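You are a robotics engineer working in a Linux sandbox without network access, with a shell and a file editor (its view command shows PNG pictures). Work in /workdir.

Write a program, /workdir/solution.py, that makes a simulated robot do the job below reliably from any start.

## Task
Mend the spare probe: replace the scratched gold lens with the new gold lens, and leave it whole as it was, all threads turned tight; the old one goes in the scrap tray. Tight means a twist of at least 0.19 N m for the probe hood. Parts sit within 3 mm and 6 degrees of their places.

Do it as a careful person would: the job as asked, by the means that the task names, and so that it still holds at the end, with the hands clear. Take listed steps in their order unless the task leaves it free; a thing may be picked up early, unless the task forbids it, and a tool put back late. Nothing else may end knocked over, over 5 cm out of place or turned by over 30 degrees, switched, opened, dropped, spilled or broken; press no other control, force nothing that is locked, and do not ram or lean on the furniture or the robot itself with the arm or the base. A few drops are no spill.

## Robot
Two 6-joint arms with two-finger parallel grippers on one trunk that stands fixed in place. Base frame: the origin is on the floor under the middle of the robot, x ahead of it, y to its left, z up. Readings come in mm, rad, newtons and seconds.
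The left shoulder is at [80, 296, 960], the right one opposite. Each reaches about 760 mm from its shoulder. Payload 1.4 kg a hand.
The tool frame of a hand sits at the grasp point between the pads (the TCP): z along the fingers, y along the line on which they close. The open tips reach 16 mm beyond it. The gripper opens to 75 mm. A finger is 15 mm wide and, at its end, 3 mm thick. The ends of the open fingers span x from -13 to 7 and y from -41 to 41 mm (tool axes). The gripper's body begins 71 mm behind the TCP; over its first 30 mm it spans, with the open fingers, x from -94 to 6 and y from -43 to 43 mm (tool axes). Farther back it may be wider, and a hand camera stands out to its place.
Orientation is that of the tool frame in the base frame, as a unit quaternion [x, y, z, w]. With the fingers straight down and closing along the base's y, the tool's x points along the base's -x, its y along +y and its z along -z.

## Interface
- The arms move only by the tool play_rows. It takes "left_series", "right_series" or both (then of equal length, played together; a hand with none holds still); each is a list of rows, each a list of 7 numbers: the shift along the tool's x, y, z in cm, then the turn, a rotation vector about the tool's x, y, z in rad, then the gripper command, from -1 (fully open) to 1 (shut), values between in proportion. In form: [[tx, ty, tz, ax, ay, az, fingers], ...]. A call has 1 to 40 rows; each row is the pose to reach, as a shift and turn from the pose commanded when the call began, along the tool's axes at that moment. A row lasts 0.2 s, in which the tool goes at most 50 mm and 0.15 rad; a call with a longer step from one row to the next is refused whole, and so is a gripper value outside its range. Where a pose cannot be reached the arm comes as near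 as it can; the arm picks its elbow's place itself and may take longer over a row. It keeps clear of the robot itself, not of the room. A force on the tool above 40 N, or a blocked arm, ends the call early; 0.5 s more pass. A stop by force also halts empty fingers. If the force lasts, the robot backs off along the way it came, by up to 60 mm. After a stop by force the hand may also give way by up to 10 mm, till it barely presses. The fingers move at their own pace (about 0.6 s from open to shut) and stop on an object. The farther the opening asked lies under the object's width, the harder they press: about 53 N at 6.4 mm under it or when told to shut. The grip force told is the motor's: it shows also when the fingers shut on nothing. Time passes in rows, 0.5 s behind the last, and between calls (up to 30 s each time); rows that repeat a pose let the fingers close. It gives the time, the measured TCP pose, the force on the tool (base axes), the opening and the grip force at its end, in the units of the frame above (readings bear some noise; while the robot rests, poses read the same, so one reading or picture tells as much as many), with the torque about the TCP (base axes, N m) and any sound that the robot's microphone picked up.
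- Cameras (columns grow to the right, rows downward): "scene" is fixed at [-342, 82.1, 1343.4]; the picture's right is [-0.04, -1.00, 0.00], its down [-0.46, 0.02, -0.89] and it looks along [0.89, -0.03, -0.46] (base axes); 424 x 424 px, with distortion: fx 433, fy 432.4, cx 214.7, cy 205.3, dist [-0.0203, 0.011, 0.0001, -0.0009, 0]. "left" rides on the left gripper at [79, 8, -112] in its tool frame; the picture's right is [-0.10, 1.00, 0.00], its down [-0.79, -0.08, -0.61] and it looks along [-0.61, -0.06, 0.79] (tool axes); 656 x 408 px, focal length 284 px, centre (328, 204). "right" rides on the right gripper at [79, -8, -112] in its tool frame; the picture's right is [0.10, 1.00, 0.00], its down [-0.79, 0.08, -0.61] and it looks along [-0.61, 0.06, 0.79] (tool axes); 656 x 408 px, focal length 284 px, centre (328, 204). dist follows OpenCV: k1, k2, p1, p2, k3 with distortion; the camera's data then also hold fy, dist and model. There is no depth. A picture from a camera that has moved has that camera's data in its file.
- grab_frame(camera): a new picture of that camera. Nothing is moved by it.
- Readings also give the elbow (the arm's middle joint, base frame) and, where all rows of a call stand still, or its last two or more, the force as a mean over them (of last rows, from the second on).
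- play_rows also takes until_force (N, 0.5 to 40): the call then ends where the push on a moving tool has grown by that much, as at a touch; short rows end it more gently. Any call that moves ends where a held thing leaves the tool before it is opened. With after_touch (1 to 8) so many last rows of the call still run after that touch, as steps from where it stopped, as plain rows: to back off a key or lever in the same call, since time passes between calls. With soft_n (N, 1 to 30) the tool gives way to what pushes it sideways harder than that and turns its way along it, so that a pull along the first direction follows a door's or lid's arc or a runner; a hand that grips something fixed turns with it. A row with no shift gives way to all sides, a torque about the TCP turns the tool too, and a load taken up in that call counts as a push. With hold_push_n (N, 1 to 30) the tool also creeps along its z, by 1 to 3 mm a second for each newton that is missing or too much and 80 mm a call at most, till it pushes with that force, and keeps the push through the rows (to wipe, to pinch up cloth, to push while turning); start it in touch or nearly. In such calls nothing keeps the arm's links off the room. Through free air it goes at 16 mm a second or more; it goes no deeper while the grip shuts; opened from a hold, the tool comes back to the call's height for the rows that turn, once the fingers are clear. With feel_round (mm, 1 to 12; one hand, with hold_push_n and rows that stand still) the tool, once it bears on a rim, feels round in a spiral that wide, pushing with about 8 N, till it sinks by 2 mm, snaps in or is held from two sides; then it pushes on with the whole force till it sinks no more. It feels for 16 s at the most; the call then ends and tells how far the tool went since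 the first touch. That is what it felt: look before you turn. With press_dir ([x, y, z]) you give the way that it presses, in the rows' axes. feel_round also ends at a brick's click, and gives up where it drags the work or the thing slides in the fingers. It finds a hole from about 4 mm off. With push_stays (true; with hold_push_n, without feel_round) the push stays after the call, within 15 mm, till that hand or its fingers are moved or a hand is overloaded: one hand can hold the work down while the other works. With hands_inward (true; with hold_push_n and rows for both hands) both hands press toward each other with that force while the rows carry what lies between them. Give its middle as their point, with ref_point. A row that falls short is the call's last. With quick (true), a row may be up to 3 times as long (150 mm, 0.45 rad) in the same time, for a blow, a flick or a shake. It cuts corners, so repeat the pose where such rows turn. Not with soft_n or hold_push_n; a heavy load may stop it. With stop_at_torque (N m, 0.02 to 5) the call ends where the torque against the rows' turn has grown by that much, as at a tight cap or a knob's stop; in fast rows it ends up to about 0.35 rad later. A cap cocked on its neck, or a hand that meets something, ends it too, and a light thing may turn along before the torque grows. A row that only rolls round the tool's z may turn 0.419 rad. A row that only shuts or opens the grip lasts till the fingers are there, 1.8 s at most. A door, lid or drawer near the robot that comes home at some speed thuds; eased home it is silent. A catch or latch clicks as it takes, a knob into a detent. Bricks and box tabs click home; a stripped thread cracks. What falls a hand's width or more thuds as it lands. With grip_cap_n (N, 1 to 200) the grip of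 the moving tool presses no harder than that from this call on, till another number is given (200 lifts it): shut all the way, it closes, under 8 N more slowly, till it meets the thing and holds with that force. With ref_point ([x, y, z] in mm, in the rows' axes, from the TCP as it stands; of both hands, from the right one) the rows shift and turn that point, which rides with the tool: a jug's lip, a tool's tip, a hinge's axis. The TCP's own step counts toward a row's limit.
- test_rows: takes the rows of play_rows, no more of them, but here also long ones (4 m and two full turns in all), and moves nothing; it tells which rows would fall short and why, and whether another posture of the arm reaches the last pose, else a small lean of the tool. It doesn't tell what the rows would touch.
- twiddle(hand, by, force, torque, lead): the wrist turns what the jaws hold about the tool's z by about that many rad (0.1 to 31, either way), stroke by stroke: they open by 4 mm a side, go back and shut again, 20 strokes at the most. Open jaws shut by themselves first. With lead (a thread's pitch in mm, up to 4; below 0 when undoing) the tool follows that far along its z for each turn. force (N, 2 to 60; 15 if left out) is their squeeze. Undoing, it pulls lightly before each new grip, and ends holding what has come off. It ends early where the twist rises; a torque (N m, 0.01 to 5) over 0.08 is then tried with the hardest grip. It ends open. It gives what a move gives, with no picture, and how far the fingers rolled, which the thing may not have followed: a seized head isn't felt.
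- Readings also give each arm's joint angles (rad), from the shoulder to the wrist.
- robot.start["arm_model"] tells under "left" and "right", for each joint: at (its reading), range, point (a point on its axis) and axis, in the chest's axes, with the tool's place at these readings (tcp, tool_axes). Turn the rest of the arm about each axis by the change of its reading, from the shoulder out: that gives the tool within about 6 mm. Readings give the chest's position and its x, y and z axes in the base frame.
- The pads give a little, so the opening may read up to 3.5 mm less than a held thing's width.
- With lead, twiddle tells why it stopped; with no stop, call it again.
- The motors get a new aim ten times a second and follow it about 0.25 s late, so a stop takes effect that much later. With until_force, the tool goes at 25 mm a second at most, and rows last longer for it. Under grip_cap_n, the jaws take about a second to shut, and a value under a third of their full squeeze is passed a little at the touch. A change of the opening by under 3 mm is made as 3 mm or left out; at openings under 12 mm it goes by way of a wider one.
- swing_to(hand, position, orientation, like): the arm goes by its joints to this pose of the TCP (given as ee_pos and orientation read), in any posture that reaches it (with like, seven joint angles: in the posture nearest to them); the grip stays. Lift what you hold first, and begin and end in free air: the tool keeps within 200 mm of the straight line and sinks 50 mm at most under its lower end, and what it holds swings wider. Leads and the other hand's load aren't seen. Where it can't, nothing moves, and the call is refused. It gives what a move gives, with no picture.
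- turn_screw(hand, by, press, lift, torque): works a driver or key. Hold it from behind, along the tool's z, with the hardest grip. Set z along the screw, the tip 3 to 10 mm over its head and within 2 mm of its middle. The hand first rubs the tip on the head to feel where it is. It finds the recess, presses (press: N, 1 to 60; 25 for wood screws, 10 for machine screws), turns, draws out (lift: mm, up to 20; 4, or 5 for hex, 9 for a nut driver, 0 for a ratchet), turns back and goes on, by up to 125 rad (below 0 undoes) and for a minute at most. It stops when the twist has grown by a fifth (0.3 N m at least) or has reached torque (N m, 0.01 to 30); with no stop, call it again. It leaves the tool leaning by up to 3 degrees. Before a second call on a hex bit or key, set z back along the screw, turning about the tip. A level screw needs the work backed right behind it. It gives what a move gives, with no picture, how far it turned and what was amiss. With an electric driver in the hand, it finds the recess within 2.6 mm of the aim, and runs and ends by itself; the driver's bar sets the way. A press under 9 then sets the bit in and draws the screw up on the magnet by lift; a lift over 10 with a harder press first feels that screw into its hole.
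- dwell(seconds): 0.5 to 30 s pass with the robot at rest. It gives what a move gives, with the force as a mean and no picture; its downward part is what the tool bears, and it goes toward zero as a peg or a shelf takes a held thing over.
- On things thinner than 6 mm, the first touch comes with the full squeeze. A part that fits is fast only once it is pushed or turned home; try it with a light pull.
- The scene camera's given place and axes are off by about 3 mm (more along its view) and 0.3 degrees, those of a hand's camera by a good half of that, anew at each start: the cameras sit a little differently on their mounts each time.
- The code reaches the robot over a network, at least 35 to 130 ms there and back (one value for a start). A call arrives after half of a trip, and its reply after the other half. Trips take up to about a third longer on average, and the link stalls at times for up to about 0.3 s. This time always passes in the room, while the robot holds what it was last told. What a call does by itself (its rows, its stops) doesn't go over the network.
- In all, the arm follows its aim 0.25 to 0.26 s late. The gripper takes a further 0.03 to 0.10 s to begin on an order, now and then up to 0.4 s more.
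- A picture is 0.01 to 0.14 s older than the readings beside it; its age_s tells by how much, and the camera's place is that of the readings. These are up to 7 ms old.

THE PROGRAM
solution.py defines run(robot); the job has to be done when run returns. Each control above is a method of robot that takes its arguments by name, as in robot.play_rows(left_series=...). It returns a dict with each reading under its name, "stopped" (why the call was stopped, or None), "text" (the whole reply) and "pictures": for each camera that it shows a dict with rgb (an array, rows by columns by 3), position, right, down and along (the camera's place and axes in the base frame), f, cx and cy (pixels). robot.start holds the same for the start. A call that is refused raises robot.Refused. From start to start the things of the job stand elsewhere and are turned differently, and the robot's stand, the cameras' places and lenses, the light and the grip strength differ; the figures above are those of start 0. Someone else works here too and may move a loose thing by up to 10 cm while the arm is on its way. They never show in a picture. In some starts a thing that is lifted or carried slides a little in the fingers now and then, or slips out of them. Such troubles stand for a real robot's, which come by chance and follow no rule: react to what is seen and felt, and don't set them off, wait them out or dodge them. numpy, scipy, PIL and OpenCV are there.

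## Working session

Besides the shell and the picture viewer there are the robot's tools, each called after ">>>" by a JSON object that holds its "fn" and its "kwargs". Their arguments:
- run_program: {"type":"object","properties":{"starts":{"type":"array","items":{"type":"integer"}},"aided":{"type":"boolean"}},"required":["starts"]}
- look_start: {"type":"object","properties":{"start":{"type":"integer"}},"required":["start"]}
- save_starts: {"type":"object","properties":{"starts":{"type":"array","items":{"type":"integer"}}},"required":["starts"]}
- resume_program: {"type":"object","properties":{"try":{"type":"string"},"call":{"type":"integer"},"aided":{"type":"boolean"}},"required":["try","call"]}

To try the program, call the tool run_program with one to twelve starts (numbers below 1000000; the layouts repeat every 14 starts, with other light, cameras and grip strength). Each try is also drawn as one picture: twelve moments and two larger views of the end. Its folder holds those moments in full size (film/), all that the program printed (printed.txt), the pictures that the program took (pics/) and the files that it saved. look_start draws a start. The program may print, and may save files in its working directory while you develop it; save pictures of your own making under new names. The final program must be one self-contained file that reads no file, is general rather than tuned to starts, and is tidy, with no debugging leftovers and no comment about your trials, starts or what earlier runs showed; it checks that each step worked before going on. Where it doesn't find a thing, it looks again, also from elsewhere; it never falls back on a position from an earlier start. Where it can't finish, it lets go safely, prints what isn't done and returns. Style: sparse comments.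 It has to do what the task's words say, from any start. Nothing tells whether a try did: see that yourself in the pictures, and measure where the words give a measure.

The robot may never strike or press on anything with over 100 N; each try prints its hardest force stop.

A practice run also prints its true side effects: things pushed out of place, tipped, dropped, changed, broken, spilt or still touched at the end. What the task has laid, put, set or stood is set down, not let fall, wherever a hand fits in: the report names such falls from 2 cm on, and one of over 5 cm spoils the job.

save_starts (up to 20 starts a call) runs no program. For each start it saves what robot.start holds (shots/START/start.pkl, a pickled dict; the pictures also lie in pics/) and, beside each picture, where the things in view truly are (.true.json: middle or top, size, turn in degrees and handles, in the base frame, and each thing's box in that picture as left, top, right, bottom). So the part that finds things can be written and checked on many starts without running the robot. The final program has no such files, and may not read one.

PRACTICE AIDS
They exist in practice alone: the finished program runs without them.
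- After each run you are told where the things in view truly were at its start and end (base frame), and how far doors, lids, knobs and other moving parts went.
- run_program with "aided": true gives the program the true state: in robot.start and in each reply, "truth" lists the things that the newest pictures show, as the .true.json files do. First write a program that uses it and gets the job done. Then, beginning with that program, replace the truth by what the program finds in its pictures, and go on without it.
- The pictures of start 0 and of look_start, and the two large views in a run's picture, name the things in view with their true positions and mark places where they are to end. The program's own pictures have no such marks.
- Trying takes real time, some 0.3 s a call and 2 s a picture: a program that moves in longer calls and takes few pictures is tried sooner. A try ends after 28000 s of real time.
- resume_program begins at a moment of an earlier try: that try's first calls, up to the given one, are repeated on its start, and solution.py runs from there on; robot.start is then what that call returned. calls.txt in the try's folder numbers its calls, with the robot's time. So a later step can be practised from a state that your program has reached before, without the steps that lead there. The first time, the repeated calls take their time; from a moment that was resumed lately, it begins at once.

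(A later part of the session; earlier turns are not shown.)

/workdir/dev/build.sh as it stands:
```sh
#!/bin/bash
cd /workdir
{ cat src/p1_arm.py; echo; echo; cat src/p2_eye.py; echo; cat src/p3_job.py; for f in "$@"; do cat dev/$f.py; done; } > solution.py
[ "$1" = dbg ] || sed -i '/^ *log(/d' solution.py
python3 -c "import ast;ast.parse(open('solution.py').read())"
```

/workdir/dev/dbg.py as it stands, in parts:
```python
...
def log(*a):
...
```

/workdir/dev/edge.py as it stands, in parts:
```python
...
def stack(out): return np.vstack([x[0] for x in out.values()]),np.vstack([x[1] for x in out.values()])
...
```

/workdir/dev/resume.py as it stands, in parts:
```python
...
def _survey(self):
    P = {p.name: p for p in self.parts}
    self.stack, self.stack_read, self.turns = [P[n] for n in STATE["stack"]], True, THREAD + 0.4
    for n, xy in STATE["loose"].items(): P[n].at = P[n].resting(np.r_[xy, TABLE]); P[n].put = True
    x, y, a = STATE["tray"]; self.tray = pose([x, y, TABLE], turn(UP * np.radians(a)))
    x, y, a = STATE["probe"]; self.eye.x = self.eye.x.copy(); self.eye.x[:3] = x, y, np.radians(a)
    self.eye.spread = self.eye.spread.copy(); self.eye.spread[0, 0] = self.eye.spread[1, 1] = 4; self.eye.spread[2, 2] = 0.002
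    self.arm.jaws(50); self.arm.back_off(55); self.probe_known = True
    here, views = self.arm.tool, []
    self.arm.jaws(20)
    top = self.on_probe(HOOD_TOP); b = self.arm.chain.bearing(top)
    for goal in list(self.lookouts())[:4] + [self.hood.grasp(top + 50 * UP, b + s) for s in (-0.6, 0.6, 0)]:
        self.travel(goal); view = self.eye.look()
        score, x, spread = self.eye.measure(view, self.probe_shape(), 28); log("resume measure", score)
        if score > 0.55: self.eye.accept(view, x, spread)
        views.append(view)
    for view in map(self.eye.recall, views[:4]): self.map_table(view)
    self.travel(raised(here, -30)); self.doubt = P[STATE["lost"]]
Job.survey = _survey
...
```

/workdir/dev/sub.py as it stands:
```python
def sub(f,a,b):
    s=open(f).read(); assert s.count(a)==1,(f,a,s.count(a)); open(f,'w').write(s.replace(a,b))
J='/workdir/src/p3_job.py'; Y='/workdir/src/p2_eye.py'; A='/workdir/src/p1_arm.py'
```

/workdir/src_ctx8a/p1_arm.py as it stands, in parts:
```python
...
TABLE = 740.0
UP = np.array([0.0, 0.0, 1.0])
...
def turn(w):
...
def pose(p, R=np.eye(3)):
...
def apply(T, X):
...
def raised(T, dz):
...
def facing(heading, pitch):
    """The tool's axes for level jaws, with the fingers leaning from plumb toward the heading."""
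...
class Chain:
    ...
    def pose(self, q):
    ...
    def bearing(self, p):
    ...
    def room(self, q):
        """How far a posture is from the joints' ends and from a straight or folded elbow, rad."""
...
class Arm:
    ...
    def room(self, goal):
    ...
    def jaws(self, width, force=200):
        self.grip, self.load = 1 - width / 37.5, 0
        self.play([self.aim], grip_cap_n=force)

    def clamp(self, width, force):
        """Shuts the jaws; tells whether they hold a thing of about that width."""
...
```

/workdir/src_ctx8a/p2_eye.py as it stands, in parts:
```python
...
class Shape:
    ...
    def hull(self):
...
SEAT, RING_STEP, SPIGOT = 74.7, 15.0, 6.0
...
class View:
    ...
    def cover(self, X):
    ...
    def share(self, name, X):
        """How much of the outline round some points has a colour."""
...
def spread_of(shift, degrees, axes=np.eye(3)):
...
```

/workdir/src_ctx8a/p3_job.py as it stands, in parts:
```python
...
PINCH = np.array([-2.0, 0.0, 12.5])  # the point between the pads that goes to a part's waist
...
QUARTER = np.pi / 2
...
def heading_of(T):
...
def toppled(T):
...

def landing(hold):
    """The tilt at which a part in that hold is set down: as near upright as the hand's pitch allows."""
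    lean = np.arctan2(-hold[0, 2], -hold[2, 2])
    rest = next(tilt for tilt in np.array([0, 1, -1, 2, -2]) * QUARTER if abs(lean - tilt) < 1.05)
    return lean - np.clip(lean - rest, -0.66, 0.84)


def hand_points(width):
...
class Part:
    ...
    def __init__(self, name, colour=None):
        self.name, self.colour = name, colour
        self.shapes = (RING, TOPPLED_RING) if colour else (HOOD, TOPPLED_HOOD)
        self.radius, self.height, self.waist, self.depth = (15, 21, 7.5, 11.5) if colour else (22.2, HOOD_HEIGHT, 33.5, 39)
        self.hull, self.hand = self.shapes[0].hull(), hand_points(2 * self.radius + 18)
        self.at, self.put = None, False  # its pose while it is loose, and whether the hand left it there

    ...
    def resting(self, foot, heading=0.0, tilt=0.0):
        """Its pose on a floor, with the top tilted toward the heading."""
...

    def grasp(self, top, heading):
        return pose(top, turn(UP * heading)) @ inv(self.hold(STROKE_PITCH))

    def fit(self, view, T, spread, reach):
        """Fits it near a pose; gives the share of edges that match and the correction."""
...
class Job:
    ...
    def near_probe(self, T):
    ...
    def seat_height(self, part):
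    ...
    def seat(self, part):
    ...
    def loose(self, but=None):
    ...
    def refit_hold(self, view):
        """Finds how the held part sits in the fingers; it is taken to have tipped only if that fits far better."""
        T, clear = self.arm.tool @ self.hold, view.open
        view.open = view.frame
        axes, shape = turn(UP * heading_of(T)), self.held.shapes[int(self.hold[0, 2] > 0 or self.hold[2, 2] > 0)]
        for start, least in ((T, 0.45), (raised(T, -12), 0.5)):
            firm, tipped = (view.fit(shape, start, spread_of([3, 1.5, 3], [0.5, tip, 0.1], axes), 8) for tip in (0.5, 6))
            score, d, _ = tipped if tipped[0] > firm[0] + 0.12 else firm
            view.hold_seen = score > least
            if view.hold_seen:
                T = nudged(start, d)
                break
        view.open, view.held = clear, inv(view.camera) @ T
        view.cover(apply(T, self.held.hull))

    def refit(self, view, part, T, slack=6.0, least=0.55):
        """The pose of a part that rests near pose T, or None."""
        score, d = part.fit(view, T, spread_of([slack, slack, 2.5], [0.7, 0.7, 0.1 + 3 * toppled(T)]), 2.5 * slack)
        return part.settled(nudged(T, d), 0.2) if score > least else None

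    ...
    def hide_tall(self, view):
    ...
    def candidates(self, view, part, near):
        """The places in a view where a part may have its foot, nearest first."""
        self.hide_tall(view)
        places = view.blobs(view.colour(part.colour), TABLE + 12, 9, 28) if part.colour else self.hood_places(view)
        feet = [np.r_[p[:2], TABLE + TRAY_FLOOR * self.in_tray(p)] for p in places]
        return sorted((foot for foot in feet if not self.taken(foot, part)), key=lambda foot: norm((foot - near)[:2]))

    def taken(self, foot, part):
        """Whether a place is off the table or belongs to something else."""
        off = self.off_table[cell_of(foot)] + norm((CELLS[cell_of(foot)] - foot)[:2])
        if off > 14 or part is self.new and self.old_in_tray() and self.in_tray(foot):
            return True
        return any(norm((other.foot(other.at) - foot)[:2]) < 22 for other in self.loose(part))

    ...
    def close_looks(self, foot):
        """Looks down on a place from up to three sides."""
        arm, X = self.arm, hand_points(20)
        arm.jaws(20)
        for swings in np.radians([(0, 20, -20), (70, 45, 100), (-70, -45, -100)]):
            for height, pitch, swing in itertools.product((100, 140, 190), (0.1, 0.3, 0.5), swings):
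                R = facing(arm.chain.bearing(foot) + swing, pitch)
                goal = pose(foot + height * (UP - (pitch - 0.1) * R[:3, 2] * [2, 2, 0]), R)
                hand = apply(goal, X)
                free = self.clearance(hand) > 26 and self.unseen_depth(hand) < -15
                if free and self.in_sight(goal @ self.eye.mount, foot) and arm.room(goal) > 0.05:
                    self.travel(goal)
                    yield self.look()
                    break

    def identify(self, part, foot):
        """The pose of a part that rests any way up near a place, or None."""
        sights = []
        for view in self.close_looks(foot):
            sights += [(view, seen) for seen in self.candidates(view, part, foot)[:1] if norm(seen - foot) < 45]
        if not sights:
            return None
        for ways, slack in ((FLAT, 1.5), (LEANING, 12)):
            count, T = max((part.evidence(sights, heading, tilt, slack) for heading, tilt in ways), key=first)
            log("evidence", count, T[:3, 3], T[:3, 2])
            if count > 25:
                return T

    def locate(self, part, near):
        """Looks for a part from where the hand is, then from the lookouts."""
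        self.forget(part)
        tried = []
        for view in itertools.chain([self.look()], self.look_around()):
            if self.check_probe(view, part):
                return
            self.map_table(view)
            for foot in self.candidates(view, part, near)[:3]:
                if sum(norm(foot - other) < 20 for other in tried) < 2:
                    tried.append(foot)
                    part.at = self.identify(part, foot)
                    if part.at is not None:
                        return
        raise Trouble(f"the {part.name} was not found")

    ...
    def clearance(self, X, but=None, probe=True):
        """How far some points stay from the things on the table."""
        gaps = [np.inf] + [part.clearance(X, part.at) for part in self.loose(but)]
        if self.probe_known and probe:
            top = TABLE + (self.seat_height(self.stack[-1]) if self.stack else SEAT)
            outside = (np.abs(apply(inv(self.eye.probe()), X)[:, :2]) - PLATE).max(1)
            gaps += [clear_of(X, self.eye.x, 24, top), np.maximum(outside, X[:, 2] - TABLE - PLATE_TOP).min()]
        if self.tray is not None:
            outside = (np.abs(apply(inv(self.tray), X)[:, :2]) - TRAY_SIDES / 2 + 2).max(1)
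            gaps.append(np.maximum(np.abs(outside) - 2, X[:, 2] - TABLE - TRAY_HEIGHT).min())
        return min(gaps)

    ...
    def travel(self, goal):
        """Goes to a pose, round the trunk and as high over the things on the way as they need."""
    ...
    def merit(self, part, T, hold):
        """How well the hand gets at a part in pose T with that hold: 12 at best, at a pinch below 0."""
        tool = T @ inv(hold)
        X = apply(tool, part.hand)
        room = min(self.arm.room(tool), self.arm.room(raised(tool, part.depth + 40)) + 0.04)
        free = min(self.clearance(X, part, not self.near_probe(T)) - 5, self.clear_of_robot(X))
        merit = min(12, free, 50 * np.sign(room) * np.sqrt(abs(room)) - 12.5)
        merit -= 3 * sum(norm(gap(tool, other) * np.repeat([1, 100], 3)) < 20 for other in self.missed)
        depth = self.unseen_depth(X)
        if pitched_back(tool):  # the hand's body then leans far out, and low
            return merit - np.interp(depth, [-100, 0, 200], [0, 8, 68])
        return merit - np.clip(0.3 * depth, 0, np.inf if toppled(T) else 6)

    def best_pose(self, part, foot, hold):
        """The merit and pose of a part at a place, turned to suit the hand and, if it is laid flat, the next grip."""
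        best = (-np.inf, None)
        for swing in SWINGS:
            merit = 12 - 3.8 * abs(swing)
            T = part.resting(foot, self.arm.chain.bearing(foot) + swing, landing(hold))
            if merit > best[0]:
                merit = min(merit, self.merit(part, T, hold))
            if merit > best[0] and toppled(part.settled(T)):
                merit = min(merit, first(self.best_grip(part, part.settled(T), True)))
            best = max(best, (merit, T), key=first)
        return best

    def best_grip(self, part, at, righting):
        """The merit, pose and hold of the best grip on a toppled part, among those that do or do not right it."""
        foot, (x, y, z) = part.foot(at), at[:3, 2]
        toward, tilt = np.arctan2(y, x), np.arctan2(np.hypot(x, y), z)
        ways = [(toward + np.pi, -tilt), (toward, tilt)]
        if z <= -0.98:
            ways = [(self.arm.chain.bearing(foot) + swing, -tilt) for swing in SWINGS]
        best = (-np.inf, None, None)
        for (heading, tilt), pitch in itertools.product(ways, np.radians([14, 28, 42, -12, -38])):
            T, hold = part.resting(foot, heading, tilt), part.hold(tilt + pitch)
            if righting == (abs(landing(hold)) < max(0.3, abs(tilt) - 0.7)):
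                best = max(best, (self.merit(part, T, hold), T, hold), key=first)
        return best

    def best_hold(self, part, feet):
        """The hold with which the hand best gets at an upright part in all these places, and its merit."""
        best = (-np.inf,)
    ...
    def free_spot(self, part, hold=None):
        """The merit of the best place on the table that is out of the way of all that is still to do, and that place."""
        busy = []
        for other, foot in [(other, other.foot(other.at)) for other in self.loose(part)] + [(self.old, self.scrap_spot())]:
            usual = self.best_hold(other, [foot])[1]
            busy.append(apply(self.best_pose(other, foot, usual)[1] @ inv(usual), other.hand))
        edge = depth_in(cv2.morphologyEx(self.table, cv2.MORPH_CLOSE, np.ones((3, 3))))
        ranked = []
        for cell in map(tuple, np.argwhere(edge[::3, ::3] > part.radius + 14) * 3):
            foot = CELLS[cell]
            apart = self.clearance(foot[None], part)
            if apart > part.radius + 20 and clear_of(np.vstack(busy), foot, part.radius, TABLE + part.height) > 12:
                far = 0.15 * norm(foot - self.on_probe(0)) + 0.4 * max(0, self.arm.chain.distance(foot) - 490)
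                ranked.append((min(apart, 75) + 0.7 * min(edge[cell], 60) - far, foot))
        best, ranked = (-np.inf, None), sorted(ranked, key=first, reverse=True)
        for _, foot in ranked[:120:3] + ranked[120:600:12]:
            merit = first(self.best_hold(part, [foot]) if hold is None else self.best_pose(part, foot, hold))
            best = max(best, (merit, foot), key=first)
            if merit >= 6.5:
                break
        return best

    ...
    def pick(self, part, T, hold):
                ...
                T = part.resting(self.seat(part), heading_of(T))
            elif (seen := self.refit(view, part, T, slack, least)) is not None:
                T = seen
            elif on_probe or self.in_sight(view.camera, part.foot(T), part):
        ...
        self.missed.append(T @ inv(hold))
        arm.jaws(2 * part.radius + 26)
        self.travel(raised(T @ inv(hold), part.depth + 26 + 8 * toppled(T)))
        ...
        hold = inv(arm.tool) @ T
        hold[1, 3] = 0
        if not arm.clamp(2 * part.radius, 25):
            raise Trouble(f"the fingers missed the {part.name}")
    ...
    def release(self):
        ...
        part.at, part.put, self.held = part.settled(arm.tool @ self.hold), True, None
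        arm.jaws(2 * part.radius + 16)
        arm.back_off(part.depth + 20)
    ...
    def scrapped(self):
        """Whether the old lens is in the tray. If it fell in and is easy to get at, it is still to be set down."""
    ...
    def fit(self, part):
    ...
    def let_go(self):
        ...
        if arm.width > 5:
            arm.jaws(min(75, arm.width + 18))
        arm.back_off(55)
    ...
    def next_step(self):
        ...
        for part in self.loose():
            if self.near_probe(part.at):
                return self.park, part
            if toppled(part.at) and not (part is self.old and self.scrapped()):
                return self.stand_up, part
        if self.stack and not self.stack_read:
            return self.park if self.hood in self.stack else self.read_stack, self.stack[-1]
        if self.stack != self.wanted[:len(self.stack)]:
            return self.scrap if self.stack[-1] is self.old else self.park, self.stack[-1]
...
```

```bash
cd /workdir; python3 - <<'E'
exec(open('dev/sub.py').read())
sub(A,'self.grip, self.load = 1 - width / 37.5, 0','self.grip, self.load = max(-1.0, 1 - width / 37.5), 0')
sub(J,'''def landing(hold):
    """The tilt at which a part in that hold is set down: as near upright as the hand's pitch allows."""
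''','''def endwise(hold):
    return abs(hold[1, 2]) > 0.7


def landing(hold):
    """The tilt at which a part in that hold is set down: as near upright as the hand's pitch allows."""
    if endwise(hold):
        return -QUARTER * np.sign(hold[1, 2])
''')
sub(J,'''        self.hull, self.hand = self.shapes[0].hull(), hand_points(2 * self.radius + 18)
''','''        self.hull, self.hands = self.shapes[0].hull(), [hand_points(min(75, w + 18)) for w in (2 * self.radius, self.height)]
''')
sub(J,'''    def grasp(self, top, heading):''','''    def end_hold(self, tilt, pitch):
        """Its pose in the tool's frame, when it lies on its side with a finger on either end."""
        R = facing(QUARTER, pitch).T @ turn([0, tilt, 0])
        return pose(PINCH + self.height / 2 * R[:, 2], R)

    def width(self, hold):
        return self.height if endwise(hold) else 2 * self.radius

    def grasp(self, top, heading):''')
sub(J,'''        axes, shape = turn(UP * heading_of(T)), self.held.shapes[int(self.hold[0, 2] > 0 or self.hold[2, 2] > 0)]
''','''        axes, shape = turn(UP * heading_of(T)), self.held.shapes[int(self.hold[[0, 2], 2].max() > 0 or endwise(self.hold))]
''')
sub(J,'''        score, d = part.fit(view, T, spread_of([slack, slack, 2.5], [0.7, 0.7, 0.1 + 3 * toppled(T)]), 2.5 * slack)
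''','''        tip = 4 if self.near_probe(T) else 0.7
        score, d = part.fit(view, T, spread_of([slack, slack, 2.5], [tip, tip, 0.1 + 3 * toppled(T)]), 2.5 * slack)
''')
sub(J,'''        self.hide_tall(view)
        places = view.blobs''','''        self.hide_tall(view)
        for other in self.loose(part):
            if other.colour == part.colour:
                view.cover(apply(other.at, other.hull))
        places = view.blobs''')
sub(J,'''    def taken(self, foot, part):''','''    def whereabouts(self, view, part, near):
        """Where in a view a lost part may have its foot: cocked on the probe, or else on the table."""
        perch = self.seat(part) + SPIGOT / 2 * UP
        log("perch", part.colour and view.share(part.colour, apply(part.resting(perch), part.hull)))
        if part.colour and view.share(part.colour, apply(part.resting(perch), part.hull)) > 0.3:
            return [perch]
        return self.candidates(view, part, near)

    def taken(self, foot, part):''')
sub(J,'for seen in self.candidates(view, part, foot)[:1]','for seen in self.whereabouts(view, part, foot)[:1]')
sub(J,'for foot in self.candidates(view, part, near)[:3]:','for foot in self.whereabouts(view, part, near)[:3]:')
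sub(J,'''            top = TABLE + (self.seat_height(self.stack[-1]) if self.stack else SEAT)
''','''            top = TABLE + (self.seat_height(self.stack[-1]) if self.stack else SEAT) + 26 * bool(self.doubt)
''')
sub(J,'arm.room(goal) > 0.05:\n                    self.travel','arm.room(goal) > 0.1:\n                    self.travel')
sub(J,'X = apply(tool, part.hand)','X = apply(tool, part.hands[int(endwise(hold))])')
sub(J,'other.hand))','other.hands[0]))')
sub(J,'self.arm.chain.bearing(foot) + swing, landing(hold))','self.arm.chain.bearing(foot) + swing - QUARTER * endwise(hold), landing(hold))')
sub(J,'''                best = max(best, (self.merit(part, T, hold), T, hold), key=first)
''','''                best = max(best, (self.merit(part, T, hold), T, hold), key=first)
            if not righting and abs(z) < 0.1:
                hold = part.end_hold(tilt, pitch)
                best = max(best, (self.merit(part, T, hold) - 2, T, hold), key=first)
''')
sub(J,'arm.jaws(2 * part.radius + 26)','arm.jaws(part.width(hold) + 26)')
sub(J,'''        hold[1, 3] = 0
        if not arm.clamp(2 * part.radius, 25):''','''        hold[1, 3] = part.height / 2 * hold[1, 2] * endwise(hold)
        if not arm.clamp(part.width(hold), 25):''')
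sub(J,'arm.jaws(2 * part.radius + 16)','arm.jaws(part.width(self.hold) + 16)')
sub(J,'arm.jaws(min(75, arm.width + 18))','arm.jaws(arm.width + 18)')
sub(J,'''            if self.near_probe(part.at):
                return self.park, part
            if toppled(part.at) and not (part is self.old and self.scrapped()):
                return self.stand_up, part
''','''            if toppled(part.at) and not (part is self.old and self.scrapped()):
                return self.stand_up, part
            if self.near_probe(part.at):
                return self.park, part
''')
E
grep -n "\.hand\b" src/*.py dev/dbg.py; dev/build.sh dbg r310 resume
```

```text
(no output)
```

>>> {"fn": "resume_program", "kwargs": {"try": "043_start310", "call": 217, "aided": true}}

```text
start 310: the program ran to its end; ended at 1248 s after 504 calls; force stops 0; side effects: none; picture: runs/047_start310/film.png
truly, at the start (base frame, mm): gold lens middle [598.0, 104.0, 750.0], turned -25.0 degrees; probe hood middle [513.0, 230.0, 837.0], turned -45.0 degrees; scrap tray top [458.0, 127.0, 743.0], turned 12.0 degrees; sphere case middle [202.0, 385.0, 752.0], turned -47.0 degrees; optical flat case middle [272.0, 456.0, 749.0], turned -47.0 degrees; brown mailer right inner wall middle [164.0, 487.0, 741.0], turned to 0.0 degrees (shut 90.0, open 0.0); scrap tray middle [458.0, 127.0, 752.0], turned 12.0 degrees; leaflet middle [629.0, 441.0, 873.0], turned -45.0 degrees
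truly, at the end (base frame, mm): red stop ring middle [513.0, 230.0, 849.0], turned -32.0 degrees; probe hood middle [513.0, 230.0, 837.0], turned 141.0 degrees; scratched gold lens middle [460.0, 121.0, 754.0], turned -120.0 degrees; scrap tray top [458.0, 127.0, 743.0], turned 12.0 degrees; scrap tray middle [458.0, 127.0, 752.0], turned 12.0 degrees; optical flat case middle [272.0, 456.0, 749.0], turned -47.0 degrees; leaflet middle [629.0, 441.0, 873.0], turned -45.0 degrees; brown mailer right inner wall middle [164.0, 487.0, 741.0], turned to 0.0 degrees (shut 90.0, open 0.0)
truly, parts that move: brown mailer right inner wall turns from 90 (shut) to 0 (open) degrees: 0 at the start, 0 to 0 on the way, 0 at the end; brown mailer right lid wing turns from 90 (shut) to 0 (open) degrees: 0 at the start, 0 to 0 on the way, 0 at the end
```

```bash
cd /workdir; cat dev/lg.sh; sed -n 1,140p runs/047_start310/log.txt | sed 's/array//g' | cut -c1-190 | awk '/locate/{f=1} f' | head -80
```

```text
#!/bin/bash
# lg.sh RUN a b : log lines between calls a and b
awk -v a=$2 -v b=$3 '/^\[/{n=substr($1,2); if(n=="")n=$2; n=n+0} n>=a&&n<=b' /workdir/runs/$1/log.txt | sed 's/off \[[^]]*\]//; s/probe \[[^]]*\]//; s/  */ /g' | cut -c1-${4:-170}
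[  21  452.7] >> locate blue ring [502.  226.2 910.9]
[  22  452.7] look 8 ['0.45'] probe [501.  231.7] off [-2.3  6.1  8.  68.1 10.3 -5.7] 
        T probe hood: [431.0, 316.0, 772.0] z[740.0, 805.0] tilt 0 yaw 153.0 
        T blue lens: [512.0, 228.0, 839.0] z[817.0, 861.0] tilt 51 yaw -63.0 
        T scratched gold lens: [513.0, 230.0, 819.0] z[809.0, 830.0] tilt 0 yaw -43.0 
        T gold lens: [598.0, 104.0, 750.0] z[740.0, 761.0] tilt 0 yaw -25.0 
        T scrap tray: [458.0, 127.0, 752.0] z[740.0, 764.0] tilt 0 yaw 12.0
[  22  452.7] check_probe blue ring 0 0.35 [-0.7 -1.1  0.2] [ 1.9 -0.7] 0.85
[  22  452.7] check_probe blue ring 6.0 0.38 [-2.5 -1.  -2.5] [ 1.9 -1.2] 0.79
[  22  452.7] perch 0.82
[  25  456.1] look 9 ['0.65'] probe [500.6 231.8] off [-2.1  2.2  9.4 68.7  7.6 -7.2]
[  25  456.1] perch 0.84
[  27  460.1] look 10 ['0.66'] probe [499.2 232.1] off [ 2.9  8.1  6.9 67.8  5.6 -5.8]
[  27  460.1] perch 0.8
[  29  466.3] look 11 ['0.66'] probe [498.5 232.1] off [-11.4  14.8   1.8  71.    1.7 -13.1] 
        T red stop ring: [360.0, 245.0, 750.0] z[740.0, 761.0] tilt 0 yaw -50.0
[  29  466.3] perch 0.75
[  29  466.3] evidence 5.98 [498.5 237.8 844.9] [0. 0. 1.]
[  29  466.3] evidence 48.78 [499.1 238.1 845.3] [0.1 0.7 0.7]
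[  29  466.3] identified blue ring [501.  231.7 826.7] (([499.1, 238.1, 845.3]), ([0.1, 0.7, 0.7]))
[  29  466.3] >> stand_up blue ring
[  29  466.3] spot blue ring (np.float64(8.02064930545293), ([324., 172., 740.]))
[  29  466.3] way True 12.0 8.02 [324. 172. 740.] -33.65
[  32  482.7] look 12 ['0.69'] probe [498.4 232.1] off [ -2.9  17.4  -4.4  75.5   2.1 -10.3]
[  32  482.7] refit blue ring 0.8 col 0.66 [499.1 238.1 845.3] (([499.1, 238.1, 845.2]), ([0.1, 0.7, 0.7]))
[  36  487.8] look 13 ['0.65'] probe [498.4 232.1] off [ -4.3  15.1 -11.1  80.2   3.2  -8.2]
[  36  487.8] refit blue ring 0.75 col 0.67 [499.1 238.1 845.2] (([499.3, 238.5, 844.8]), ([0.1, 0.8, 0.6]))
[  40  492.7] look 14 ['0.63'] probe [498.4 232.1] off [ -2.7  14.7 -13.7  83.3   3.2  -6.7]
[  40  492.7] refit blue ring 0.73 col 0.67 [499.3 238.5 844.8] (([499.3, 238.6, 845.2]), ([0.1, 0.8, 0.6]))
[  59  521.5] look 15 ['0.82', '0.85', '0.83'] probe [498.3 232.1] off [ -3.1  17.5 -14.3  78.4   7.3  -5.3] held [  3.1   5.9 130.1] lean [ 7.1 44.1] hold [1.5 0.1 6.4] -33.8 
        T blue lens: [515.0, 228.0, 863.0] z[841.0, 885.0] tilt 51 yaw -63.0 
        T scratched gold lens: [512.0, 230.0, 819.0] z[809.0, 830.0] tilt 0 yaw -43.0
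[  59  521.5] >> set_down [324. 172. 740.]
[  62  527.5] look 16 ['0.77', '0.78'] probe [498.3 232.1] off [ -4.2  16.8 -13.   80.8   4.9  -6.3] held [-179.   -58.1   52.6] lean [ 1.5 -0.2] hold [0.8 0.  8. ] -33.8 
        T blue lens: [338.0, 178.0, 784.0] z[773.0, 795.0] tilt 2 yaw -61.0
[  62  527.5] tray 0.75 (([438.4, 119.5]), 12)
[  62  527.5] refit red ring 0.42 col 0.53 [360. 245. 761.] None
[  62  527.5] cands red ring [342.5 243.4 740. ]
[  62  527.5] refit red ring 0.74 col 0.65 [342.5 243.4 761. ] (([341.8, 241.3, 759.2]), ([0., 0., 1.]))
[  73  545.3] lowered [ 0.6 -0.1 -3.2]
[  73  545.3] >> release
[  77  549.2] look 17 [] probe [498.3 232.1] off [ -4.2  16.8 -13.   80.8   4.9  -6.3] 
        T blue lens: [343.0, 175.0, 750.0] z[740.0, 761.0] tilt 0 yaw -61.0
[  77  549.2] refit blue ring 0.75 col 0.61 [325.  171.6 761. ] (([325.9, 171.6, 760.9]), ([0., 0., 1.]))
[  77  549.2] >> take scratched lens [438.4 119.5 743. ]
[  77  549.2] pitch scratched lens 7.71 16.0
[  81  555.6] look 18 ['0.87'] probe [498.4 232.1] off [ -2.3  22.7 -18.3  88.    4.9  -7.2]
[  86  562.2] look 19 ['0.84'] probe [498.4 232.1] off [ -9.   17.6 -21.5  91.9   2.   -5.6]
[  92  570.2] look 20 ['0.85'] probe [498.4 232.1] off [ -9.1  20.2 -20.3  91.4   4.7  -6.4]
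[ 106  591.1] look 21 ['0.88', '0.88', '0.78'] probe [498.4 232.1] off [ -7.   22.3 -19.3  89.9   3.1  -5.4] held [  0.   -0.2 113.1] lean [-0.1  0.1] hold [-3.3  0.1  7.6] 16.0 
        T scratched gold lens: [513.0, 230.0, 842.0] z[832.0, 853.0] tilt 0 yaw -43.0
[ 106  591.1] >> set_down [438.4 119.5 743. ]
[ 109  596.4] look 22 ['0.78', '0.69'] probe [498.4 232.1] off [ -4.7  21.1 -20.4  90.4   4.2  -6. ] held [ -61.8 -113.7   73.6] lean [ 0.2 -0.5] hold [-3.   0.2  7.3] 16.1 
        T scratched gold lens: [452.0, 122.0, 804.0] z[793.0, 815.0] tilt 1 yaw -119.0
[ 109  596.4] tray 0.88 (([443.8, 119.3]), 12)
[ 109  596.4] refit new lens 0.77 col 0.72 [598. 104. 761.] (([584.2,  99. , 758.6]), ([0., 0., 1.]))
[ 121  615.8] lowered [ 0.6 -1.2 -2.1]
[ 121  615.8] >> release
[ 125  619.7] look 23 [] probe [498.4 232.1] off [ -4.7  21.  -20.4  90.8   4.2  -6. ] 
        T scratched gold lens: [460.0, 121.0, 754.0] z[744.0, 765.0] tilt 0 yaw -120.0
[ 125  619.7] refit scratched lens 0.71 col 0.26 [445.6 118.5 764. ] (([446.1, 118.2, 766.2]), ([0., 0., 1.]))
[ 125  619.7] >> take new lens [498.4 232.1 808.7]
[ 125  619.7] pitch new lens 12.0 28.0
[ 129  626.0] look 24 [] probe [498.4 232.1] off [ -4.7  21.  -20.4  90.8   4.2  -6. ]
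[ 129  626.0] refit new lens 0.9 col 0.66 [598. 104. 761.] (([584.7, 106.3, 757.3]), ([0., 0., 1.]))
[ 132  629.5] look 25 [] probe [498.4 232.1] off [ -4.7  21.  -20.4  90.8   4.2  -6. ]
[ 132  629.5] refit new lens 0.8 col 0.63 [584.7 106.3 757.3] (([585.2, 103.6, 757.1]), ([0., 0., 1.]))
[ 137  635.9] look 26 [] probe [498.4 232.1] off [ -4.7  21.  -20.4  90.8   4.2  -6. ]
[ 137  635.9] refit new lens 0.77 col 0.62 [585.2 103.6 757.1] (([584.3, 102.3, 757.3]), ([0., 0., 1.]))
[ 148  652.5] look 27 ['0.76', '0.77'] probe [498.4 232.1] off [ -4.7  21.  -20.4  90.8   4.2  -6. ] held [  86.  -129.5   43.1] lean [-0.2  0. ] hold [-5.8 -0.1  5.8] 28.3 
        T gold lens: [598.0, 104.0, 771.0] z[760.0, 782.0] tilt 0 yaw -25.0
[ 148  652.5] >> insert
[ 151  657.6] look 28 ['0.75', '0.73', '0.81'] probe [498.4 232.1] off [ -3.8  20.1 -20.2  90.8   2.3  -5.9] held [ -7.9   0.7 111.3] lean [ 1.3 -0.3] hold [-6.1 -0.   6.2] 28.2 
        T gold lens: [503.0, 231.0, 842.0] z[831.0, 853.0] tilt 1 yaw -14.0
[ 151  657.6] line_up [-7.8  0.7 13.8] [0.3 1.3 0.2]
[ 163  675.1] look 29 ['0.75', '0.77', '0.80'] probe [498.5 232. ] off [ -3.9  24.7 -18.5  89.9   1.6  -4.9] held [-2.5  0.7 96.3] lean [ 0.6 -0.2] hold [-5.2  0.   5. ] 28.5 
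        T gold lens: [510.0, 230.0, 826.0] z[815.0, 836.0] tilt 0 yaw -14.0
[ 163  675.1] line_up [-2.4  0.7 -1.3] [0.2 0.6 0.1]
[ 168  681.5] look 30 ['0.83', '0.85', '0.78'] probe [498.5 232. ] off [ -5.7  25.4 -18.1  88.7   1.1  -3.3] held [ 0.2  0.6 97.4] lean [ 0.1 -0.4] hold [-5.5  0.1  5.3] 28.6 
        T gold lens: [512.0, 231.0, 827.0] z[817.0, 838.0] tilt 0 yaw -14.0
```

```bash
cd /workdir; cat >> dev/r300.py <<'E'
STATE = dict(probe=(513, 159, -45), tray=(514, -56, -112), stack=[], lost="scratched lens",
             loose={"new lens": (563, 77), "hood": (431, 86), "red ring": (435, 253), "blue ring": (361, 158)})
E
python3 - <<'E'
exec(open('dev/sub.py').read())
sub('dev/resume.py','    self.travel(raised(here, -30))','''    S = pose(np.r_[self.eye.x[:2] - STATE["probe"][:2], 0]); log("shift", S[:3, 3]); self.tray = S @ self.tray
    for p in self.loose(): p.at = S @ p.at
    self.travel(raised(here, -30))''')
E
dev/build.sh dbg r300 resume
```

```text
(no output)
```

>>> {"fn": "resume_program", "kwargs": {"try": "043_start300", "call": 255, "aided": true}}

```text
start 300: the program ran to its end; ended at 6681 s after 4133 calls; force stops 0; side effects: none; picture: runs/048_start300/film.png
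truly, at the start (base frame, mm): gold lens middle [563.0, 77.0, 750.0], turned -58.0 degrees; red stop ring middle [513.0, 159.0, 849.0], turned -45.0 degrees; probe hood middle [513.0, 159.0, 837.0], turned -45.0 degrees; scrap tray top [514.0, -56.0, 743.0], turned -112.0 degrees; scrap tray middle [514.0, -56.0, 752.0], turned -112.0 degrees; sphere case middle [202.0, 315.0, 752.0], turned -47.0 degrees; optical flat case middle [272.0, 385.0, 749.0], turned -47.0 degrees; brown mailer right inner wall middle [164.0, 416.0, 741.0], turned to 0.0 degrees (shut 90.0, open 0.0); leaflet middle [620.0, 306.0, 873.0], turned -47.0 degrees
truly, at the end (base frame, mm): gold lens middle [391.0, 328.0, 750.0], turned 16.0 degrees; blue lens middle [361.0, 158.0, 750.0], turned -53.0 degrees; red stop ring middle [440.0, 257.0, 750.0], turned -20.0 degrees; probe hood middle [431.0, 86.0, 772.0], turned 113.0 degrees; scratched gold lens middle [516.0, -62.0, 754.0], turned -156.0 degrees; scrap tray top [514.0, -56.0, 743.0], turned -112.0 degrees; scrap tray middle [514.0, -56.0, 752.0], turned -112.0 degrees; optical flat case middle [272.0, 385.0, 749.0], turned -47.0 degrees; sphere case middle [202.0, 315.0, 752.0], turned -47.0 degrees; leaflet middle [620.0, 306.0, 873.0], turned -47.0 degrees; brown mailer right inner wall middle [164.0, 416.0, 741.0], turned to 0.0 degrees (shut 90.0, open 0.0); brown mailer right lid wing middle [221.0, 592.0, 741.0], turned to 0.0 degrees (shut 90.0, open 0.0)
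truly, parts that move: brown mailer right inner wall turns from 90 (shut) to 0 (open) degrees: 0 at the start, 0 to 0 on the way, 0 at the end; brown mailer right lid wing turns from 90 (shut) to 0 (open) degrees: 0 at the start, 0 to 0 on the way, 0 at the end; brown mailer right back ear turns from 90 (shut) to 0 (open) degrees: 0 at the start, 0 to 0 on the way, 0 at the end; brown mailer back wall turns from 90 (shut) to 0 (open) degrees: -0 at the start, -0 to -0 on the way, -0 at the end; brown mailer lid turns from 90 (shut) to 0 (open) degrees: -0 at the start, -0 to -0 on the way, -0 at the end; brown mailer tuck flap turns from 90 (shut) to 0 (open) degrees: -0 at the start, -0 to -0 on the way, -0 at the end; brown mailer right wall top turns from 90 (shut) to 0 (open) degrees: 0 at the start, 0 to 0 on the way, 0 at the end; brown mailer right outer wall turns from 90 (shut) to 0 (open) degrees: -0 at the start, -0 to -0 on the way, -0 at the end
[84] Mishap: the scratched lens is not where it was.
[490] Mishap: the new lens does not go in.
[1010] Mishap: the new lens does not go in.
[1520] Mishap: the new lens does not go in.
[2040] Mishap: the new lens does not go in.
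[2551] Mishap: the new lens does not go in.
[3071] Mishap: the new lens does not go in.
[3575] Mishap: the new lens does not go in.
[4098] Mishap: the new lens does not go in.
[4129] Stopped: the same step keeps failing. Not done: the blue ring is not on the probe; the red ring is not on the probe; the hood is not on the probe; the new lens is not on the probe; the hood is not checked as tight.
```

```bash
cd /workdir; dev/lg.sh 048_start300 0 330 170 | sed 's/array//g' | head -150
```

```text
[ 5 486.0] resume measure 0.59
[ 7 489.0] resume measure 0.51
[ 9 492.1] resume measure 0.23
[ 11 495.7] resume measure 0.53
[ 13 499.4] resume measure 0.67
[ 15 503.4] resume measure 0.41
[ 17 505.9] resume measure 0.44
[ 17 505.9] shift [0.4 0.8 0. ]
[ 18 509.0] >> let_go
[ 21 513.5] >> locate scratched lens [522. 48.7 860.6]
[ 22 513.5] look 8 ['0.60'] 
 T probe hood: [431.0, 86.0, 772.0] z[740.0, 805.0] tilt 0 yaw 113.0 
 T red stop ring: [435.0, 253.0, 750.0] z[740.0, 761.0] tilt 0 yaw -20.0 
 T scratched gold lens: [539.0, 86.0, 754.0] z[732.0, 777.0] tilt 52 yaw -26.0 
 T gold lens: [566.0, 74.0, 750.0] z[740.0, 761.0] tilt 0 yaw -59.0 
 T scrap tray: [514.0, -56.0, 752.0] z[740.0, 764.0] tilt 0 yaw -112.0
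[ 22 513.5] check_probe scratched lens 0 0.35 [-1.2 -1.7 -6.1] [-1.3 0.9] 0.0
[ 22 513.5] check_probe scratched lens 6.0 0.29 [-3.4 -4.1 -1.5] [-0.4 0. ] 0.0
[ 22 513.5] perch 0.0
[ 22 513.5] cands scratched lens [538. 81.9 740. ]
[ 25 517.1] look 9 ['0.47'] 
[ 25 517.1] perch 0.0
[ 25 517.1] cands scratched lens [587.2 73.9 740. ]
[ 27 519.5] look 10 ['0.46'] 
[ 27 519.5] perch 0.0
[ 27 519.5] cands scratched lens [542.8 86.7 740. ]
[ 27 519.5] evidence 14.05 [538.2 80.9 753.2] [-0.8 -0.6 0. ]
[ 27 519.5] evidence 33.55 [544.1 86.3 749.9] [ 0.6 0.1 -0.8]
[ 27 519.5] identified scratched lens [538. 81.9 740. ] (([544.1, 86.3, 749.9]), ([ 0.6, 0.1, -0.8]))
[ 31 532.3] look 11 ['0.61'] 
 T blue lens: [361.0, 158.0, 750.0] z[740.0, 761.0] tilt 0 yaw -53.0
[ 31 532.3] tray 1.0 (([526.4, -66.7]), 70)
[ 31 532.3] refit blue ring 0.89 col 0.66 [361.4 158.8 761. ] (([360.6, 154.3, 760.6]), ([0., 0., 1.]))
[ 31 532.3] refit red ring 0.6 col 0.64 [435.4 253.8 761. ] (([432.7, 252. , 757.8]), ([0., 0., 1.]))
[ 31 532.3] refit new lens 0.5 col 0.58 [563.4 77.8 761. ] None
[ 31 532.3] cands new lens [574. 70.9 740. ]
[ 31 532.3] refit new lens 0.54 col 0.58 [574. 70.9 761. ] None
[ 31 532.3] >> stand_up scratched lens
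[ 31 532.3] spot scratched lens (np.float64(6.694199073937239), ([384., 328., 740.]))
[ 31 532.3] way relay 1.3 6.69 [384. 328. 740.] 159.38
[ 35 543.8] look 12 [] 
[ 35 543.8] refit scratched lens 0.59 col 0.51 [544.1 86.3 749.9] (([540.7, 90.4, 752.3]), ([ 0.6, 0.1, -0.8]))
[ 40 550.4] look 13 [] 
[ 40 550.4] refit scratched lens 0.58 col 0.39 [540.7 90.4 752.3] (([541.7, 89.4, 751.7]), ([ 0.6, 0. , -0.8]))
[ 46 558.4] look 14 [] 
[ 46 558.4] refit scratched lens 0.44 col 0.28 [541.7 89.4 751.7] (([541.8, 89. , 751. ]), ([ 0.6, 0. , -0.8]))
[ 58 576.2] look 15 ['0.47', '0.57'] held [ 26.2 -71.4 36.4] lean [33.8 1.7] hold [-6.1 0.1 19.2] 159.0 
 T scratched gold lens: [537.0, 85.0, 775.0] z[754.0, 797.0] tilt 48 yaw -23.0
[ 58 576.2] >> set_down [384. 328. 740.]
[ 61 584.9] look 16 ['0.48', '0.61'] held [-132.5 165.3 35.6] lean [ 3. -13.9] hold [-8. 0.9 16.7] 144.9 
 T scratched gold lens: [383.0, 318.0, 779.0] z[765.0, 793.0] tilt 11 yaw -92.0
[ 61 584.9] tray 0.0 False
[ 75 607.3] lowered [ 2.2 0.3 10. ]
[ 75 607.3] >> release
[ 79 611.2] look 17 [] 
 T red stop ring: [440.0, 257.0, 750.0] z[740.0, 761.0] tilt 0 yaw -20.0 
 T scratched gold lens: [390.0, 320.0, 750.0] z[740.0, 761.0] tilt 0 yaw -97.0
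[ 79 611.2] refit scratched lens 0.65 col 0.45 [387.2 328. 740. ] (([386.5, 328.3, 745.7]), ([-0., 0., -1.]))
[ 79 611.2] >> stand_up scratched lens
[ 79 611.2] spot scratched lens (np.float64(6.694199073937239), ([336., 100., 740.]))
[ 79 611.2] way True 12.0 6.69 [336. 100. 740.] -138.0
[ 84 625.9] look 18 [] 
[ 84 625.9] refit scratched lens 0.38 col 0.19 [386.5 328.3 745.7] None
[ 84 625.9] PRINT Mishap: the scratched lens is not where it was.
[ 84 625.9] >> let_go
[ 87 630.5] >> locate scratched lens [386.5 328.3 745.7]
[ 88 630.5] look 19 ['0.00'] 
[ 88 630.5] check_probe scratched lens 0 0.0 [0. 0. 0.] [0. 0.] 0.0
[ 88 630.5] check_probe scratched lens 6.0 0.0 [0. 0. 0.] [0. 0.] 0.0
[ 88 630.5] perch 0.0
[ 88 630.5] cands scratched lens [394.7 329.7 740. ]
[ 91 635.1] look 20 ['0.45'] 
[ 91 635.1] perch 0.0
[ 91 635.1] cands scratched lens [393.1 324.6 740. ]
[ 93 639.2] look 21 ['0.00'] 
[ 93 639.2] perch 0.0
[ 93 639.2] cands scratched lens [388.7 329.2 740. ]
[ 95 646.4] look 22 ['0.43'] 
[ 95 646.4] perch 0.0
[ 95 646.4] cands scratched lens [389.2 317.8 740. ]
[ 95 646.4] evidence 46.13 [390. 323.6 762.4] [0. 0. 1.]
[ 95 646.4] identified scratched lens [394.7 329.7 740. ] (([390. , 323.6, 762.4]), ([0., 0., 1.]))
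[ 98 655.7] look 23 ['0.58'] 
[ 98 655.7] tray 1.0 (([524. , -64.3]), 73)
[ 98 655.7] refit blue ring 0.78 col 0.65 [361.4 158.8 761. ] (([360.1, 155.5, 761.2]), ([0., 0., 1.]))
[ 98 655.7] refit red ring 0.58 col 0.69 [435.4 253.8 761. ] (([438.1, 257. , 758.1]), ([0., 0., 1.]))
[ 98 655.7] refit new lens 0.59 col 0.54 [563.4 77.8 761. ] (([566.6, 79.3, 761.9]), ([0., 0., 1.]))
[ 98 655.7] >> take scratched lens [524. -64.3 743. ]
[ 98 655.7] pitch scratched lens 7.6 28.0
[ 101 662.2] look 24 [] 
[ 101 662.2] refit scratched lens 0.82 col 0.37 [390. 323.6 762.4] (([393.2, 327. , 759.6]), ([0., 0., 1.]))
[ 105 667.2] look 25 [] 
[ 105 667.2] refit scratched lens 0.63 col 0.23 [393.2 327. 759.6] (([393. , 328.4, 759.6]), ([0., 0., 1.]))
[ 108 670.4] look 26 [] 
[ 108 670.4] refit scratched lens 0.63 col 0.25 [393. 328.4 759.6] (([393.5, 328.1, 760.4]), ([0., 0., 1.]))
[ 113 677.2] look 27 ['0.60', '0.63'] held [-118.4 169. 49.4] lean [-0.8 0.3] hold [-4.1 0.6 9.1] 28.5 
 T scratched gold lens: [392.0, 321.0, 779.0] z[768.0, 790.0] tilt 1 yaw -97.0
[ 113 677.2] >> set_down [524. -64.3 743. ]
[ 115 684.4] look 28 ['0.66', '0.66'] held [ 10.5 -228.4 78.3] lean [-0.7 -0.1] hold [-4.8 0.5 9. ] 28.4 
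 T scratched gold lens: [525.0, -71.0, 803.0] z[791.0, 814.0] tilt 3 yaw -157.0
[ 115 684.4] tray 0.75 (([515.5, -57.9]), 71)
[ 115 684.4] refit new lens 0.81 col 0.83 [563.4 77.8 761. ] (([563.2, 77.5, 759.6]), ([0., 0., 1.]))
[ 134 714.6] lowered [ 1.7 -0.3 5.7]
[ 134 714.6] >> release
[ 138 718.5] look 29 [] 
 T scratched gold lens: [516.0, -62.0, 754.0] z[744.0, 765.0] tilt 0 yaw -156.0
[ 138 718.5] refit scratched lens 0.62 col 0.25 [517.7 -58.5 764. ] (([516.3, -59.6, 772.7]), ([0., 0., 1.]))
[ 138 718.5] >> take new lens [513.5 159.8 808.7]
[ 138 718.5] pitch new lens 10.42 20.0
[ 142 724.5] look 30 [] 
[ 142 724.5] refit new lens 0.9 col 0.65 [563.4 77.8 761. ] (([566.1, 78.4, 766.1]), ([0., 0., 1.]))
[ 145 728.0] look 31 [] 
[ 145 728.0] refit new lens 0.82 col 0.64 [566.1 78.4 766.1] (([565.4, 76.5, 765.3]), ([0., 0., 1.]))
[ 152 737.5] look 32 [] 
[ 152 737.5] refit new lens 0.79 col 0.55 [565.4 76.5 765.3] (([567.8, 78.1, 764.8]), ([0., 0., 1.]))
[ 159 747.2] look 33 ['0.69', '0.69'] held [ 52. -80.9 47. ] lean [0.4 0.4] hold [-4.7 0.6 4. ] 19.7 
 T gold lens: [564.0, 75.0, 769.0] z[758.0, 780.0] tilt 0 yaw -59.0
[ 159 747.2] >> insert
[ 163 754.1] look 34 ['0.69', '0.70', '0.54'] held [ 0.3 -1.8 116.9] lean [-0. 0.4] hold [-5.4 0.5 4.8] 19.5 
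 T gold lens: [514.0, 155.0, 844.0] z[834.0, 855.0] tilt 1 yaw -53.0
[ 163 754.1] line_up [ 0.3 -1.7 19.2] [-0.4 -0.1 -0.6]
[ 170 763.7] look 35 ['0.75', '0.74', '0.45'] held [-1. 0.4 98.9] lean [0.8 0.3] hold [-4.5 0.6 3.7] 19.9 
 T gold lens: [513.0, 156.0, 826.0] z[815.0, 836.0] tilt 1 yaw -52.0
[ 170 763.7] line_up [-1. 0.4 1.3] [-0.3 0.8 -0. ]
[ 179 776.4] look 36 ['0.76', '0.76', '0.48'] held [ 0. 0.1 98.7] lean [0.9 0.3] hold [-4.4 0.7 3.6] 20.1 
 T gold lens: [514.0, 156.0, 826.0] z[815.0, 836.0] tilt 1 yaw -52.0
[ 179 776.4] line_up [0.1 0.1 1.1] [-0.3 0.9 -0.2]
[ 189 792.2] lowered [ 3.9 -0. 8.7]
[ 190 792.2] look 37 ['0.76', '0.77', '0.41'] held [ 4.1 0. 98.3] lean [-0.5 0.6] hold [-4.4 0.8 3.7] 20.2 
 T gold lens: [519.0, 154.0, 826.0] z[815.0, 837.0] tilt 2 yaw -53.0
[ 190 792.2] line_up [4.6 0.6 0.6] [-0.6 -0.5 -0. ]
[ 199 805.0] look 38 ['0.69', '0.69', '0.45'] held [-0.3 -0.1 98.7] lean [0.7 0.3] hold [-4.3 0.7 3.4] 20.3 
 T gold lens: [515.0, 155.0, 826.0] z[815.0, 836.0] tilt 1 yaw -52.0
[ 199 805.0] line_up [0.3 0.4 1. ] [-0.3 0.7 -0.2]
[ 209 820.9] lowered [ 1.1 -0.5 8.6]
[ 210 820.9] look 39 ['0.76', '0.76', '0.51'] held [ 0.5 -1. 98.3] lean [0.5 0.2] hold [-4.4 0.7 3.4] 20.4 
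 T gold lens: [516.0, 154.0, 826.0] z[815.0, 836.0] tilt 1 yaw -52.0
[ 210 820.9] line_up [ 0.5 -2. 0.6] [-0.2 0.5 -0.1]
[ 219 833.8] look 40 ['0.66', '0.65', '0.43'] held [-1.5 1.4 98.2] lean [ 0.6 -0.7] hold [-4.1 0.7 3. ] 20.4 
 T gold lens: [513.0, 158.0, 824.0] z[813.0, 835.0] tilt 2 yaw -52.0
[ 219 833.8] line_up [-1.6 0.3 0.6] [0.7 0.6 0. ]
[ 228 846.6] look 41 ['0.76', '0.78', '0.48'] held [-1.2 1.2 98. ] lean [ 0.8 -0.6] hold [-4.2 0.7 3.2] 20.6
[ 228 846.6] line_up [-1.3 0.1 0.3] [0.6 0.8 0.2]
[ 237 859.3] look 42 ['0.67', '0.68', '0.47'] held [-0.7 1.6 98.2] lean [-0. -0.4] hold [-4.2 0.7 3.3] 20.7 
 T gold lens: [514.0, 159.0, 824.0] z[813.0, 835.0] tilt 2 yaw -52.0
[ 237 859.3] line_up [-0.8 0.6 0.5] [ 0.4 -0. 0.1]
[ 256 889.3] lowered [-1.2 0.4 6.8]
[ 257 889.3] look 43 ['0.73', '0.73', '0.49'] held [-1.3 1.5 96.6] lean [ 0.4 -0.4] hold [-4.1 0.7 3. ] 20.7
[ 257 889.3] line_up [-2.1 2.5 -1. ] [0.4 0.4 0.1]
[ 266 902.1] look 44 ['0.68', '0.68', '0.46'] held [-1.3 0.9 97.5] lean [ 0.5 -0.2] hold [-4.2 0.7 3.1] 20.8 
```

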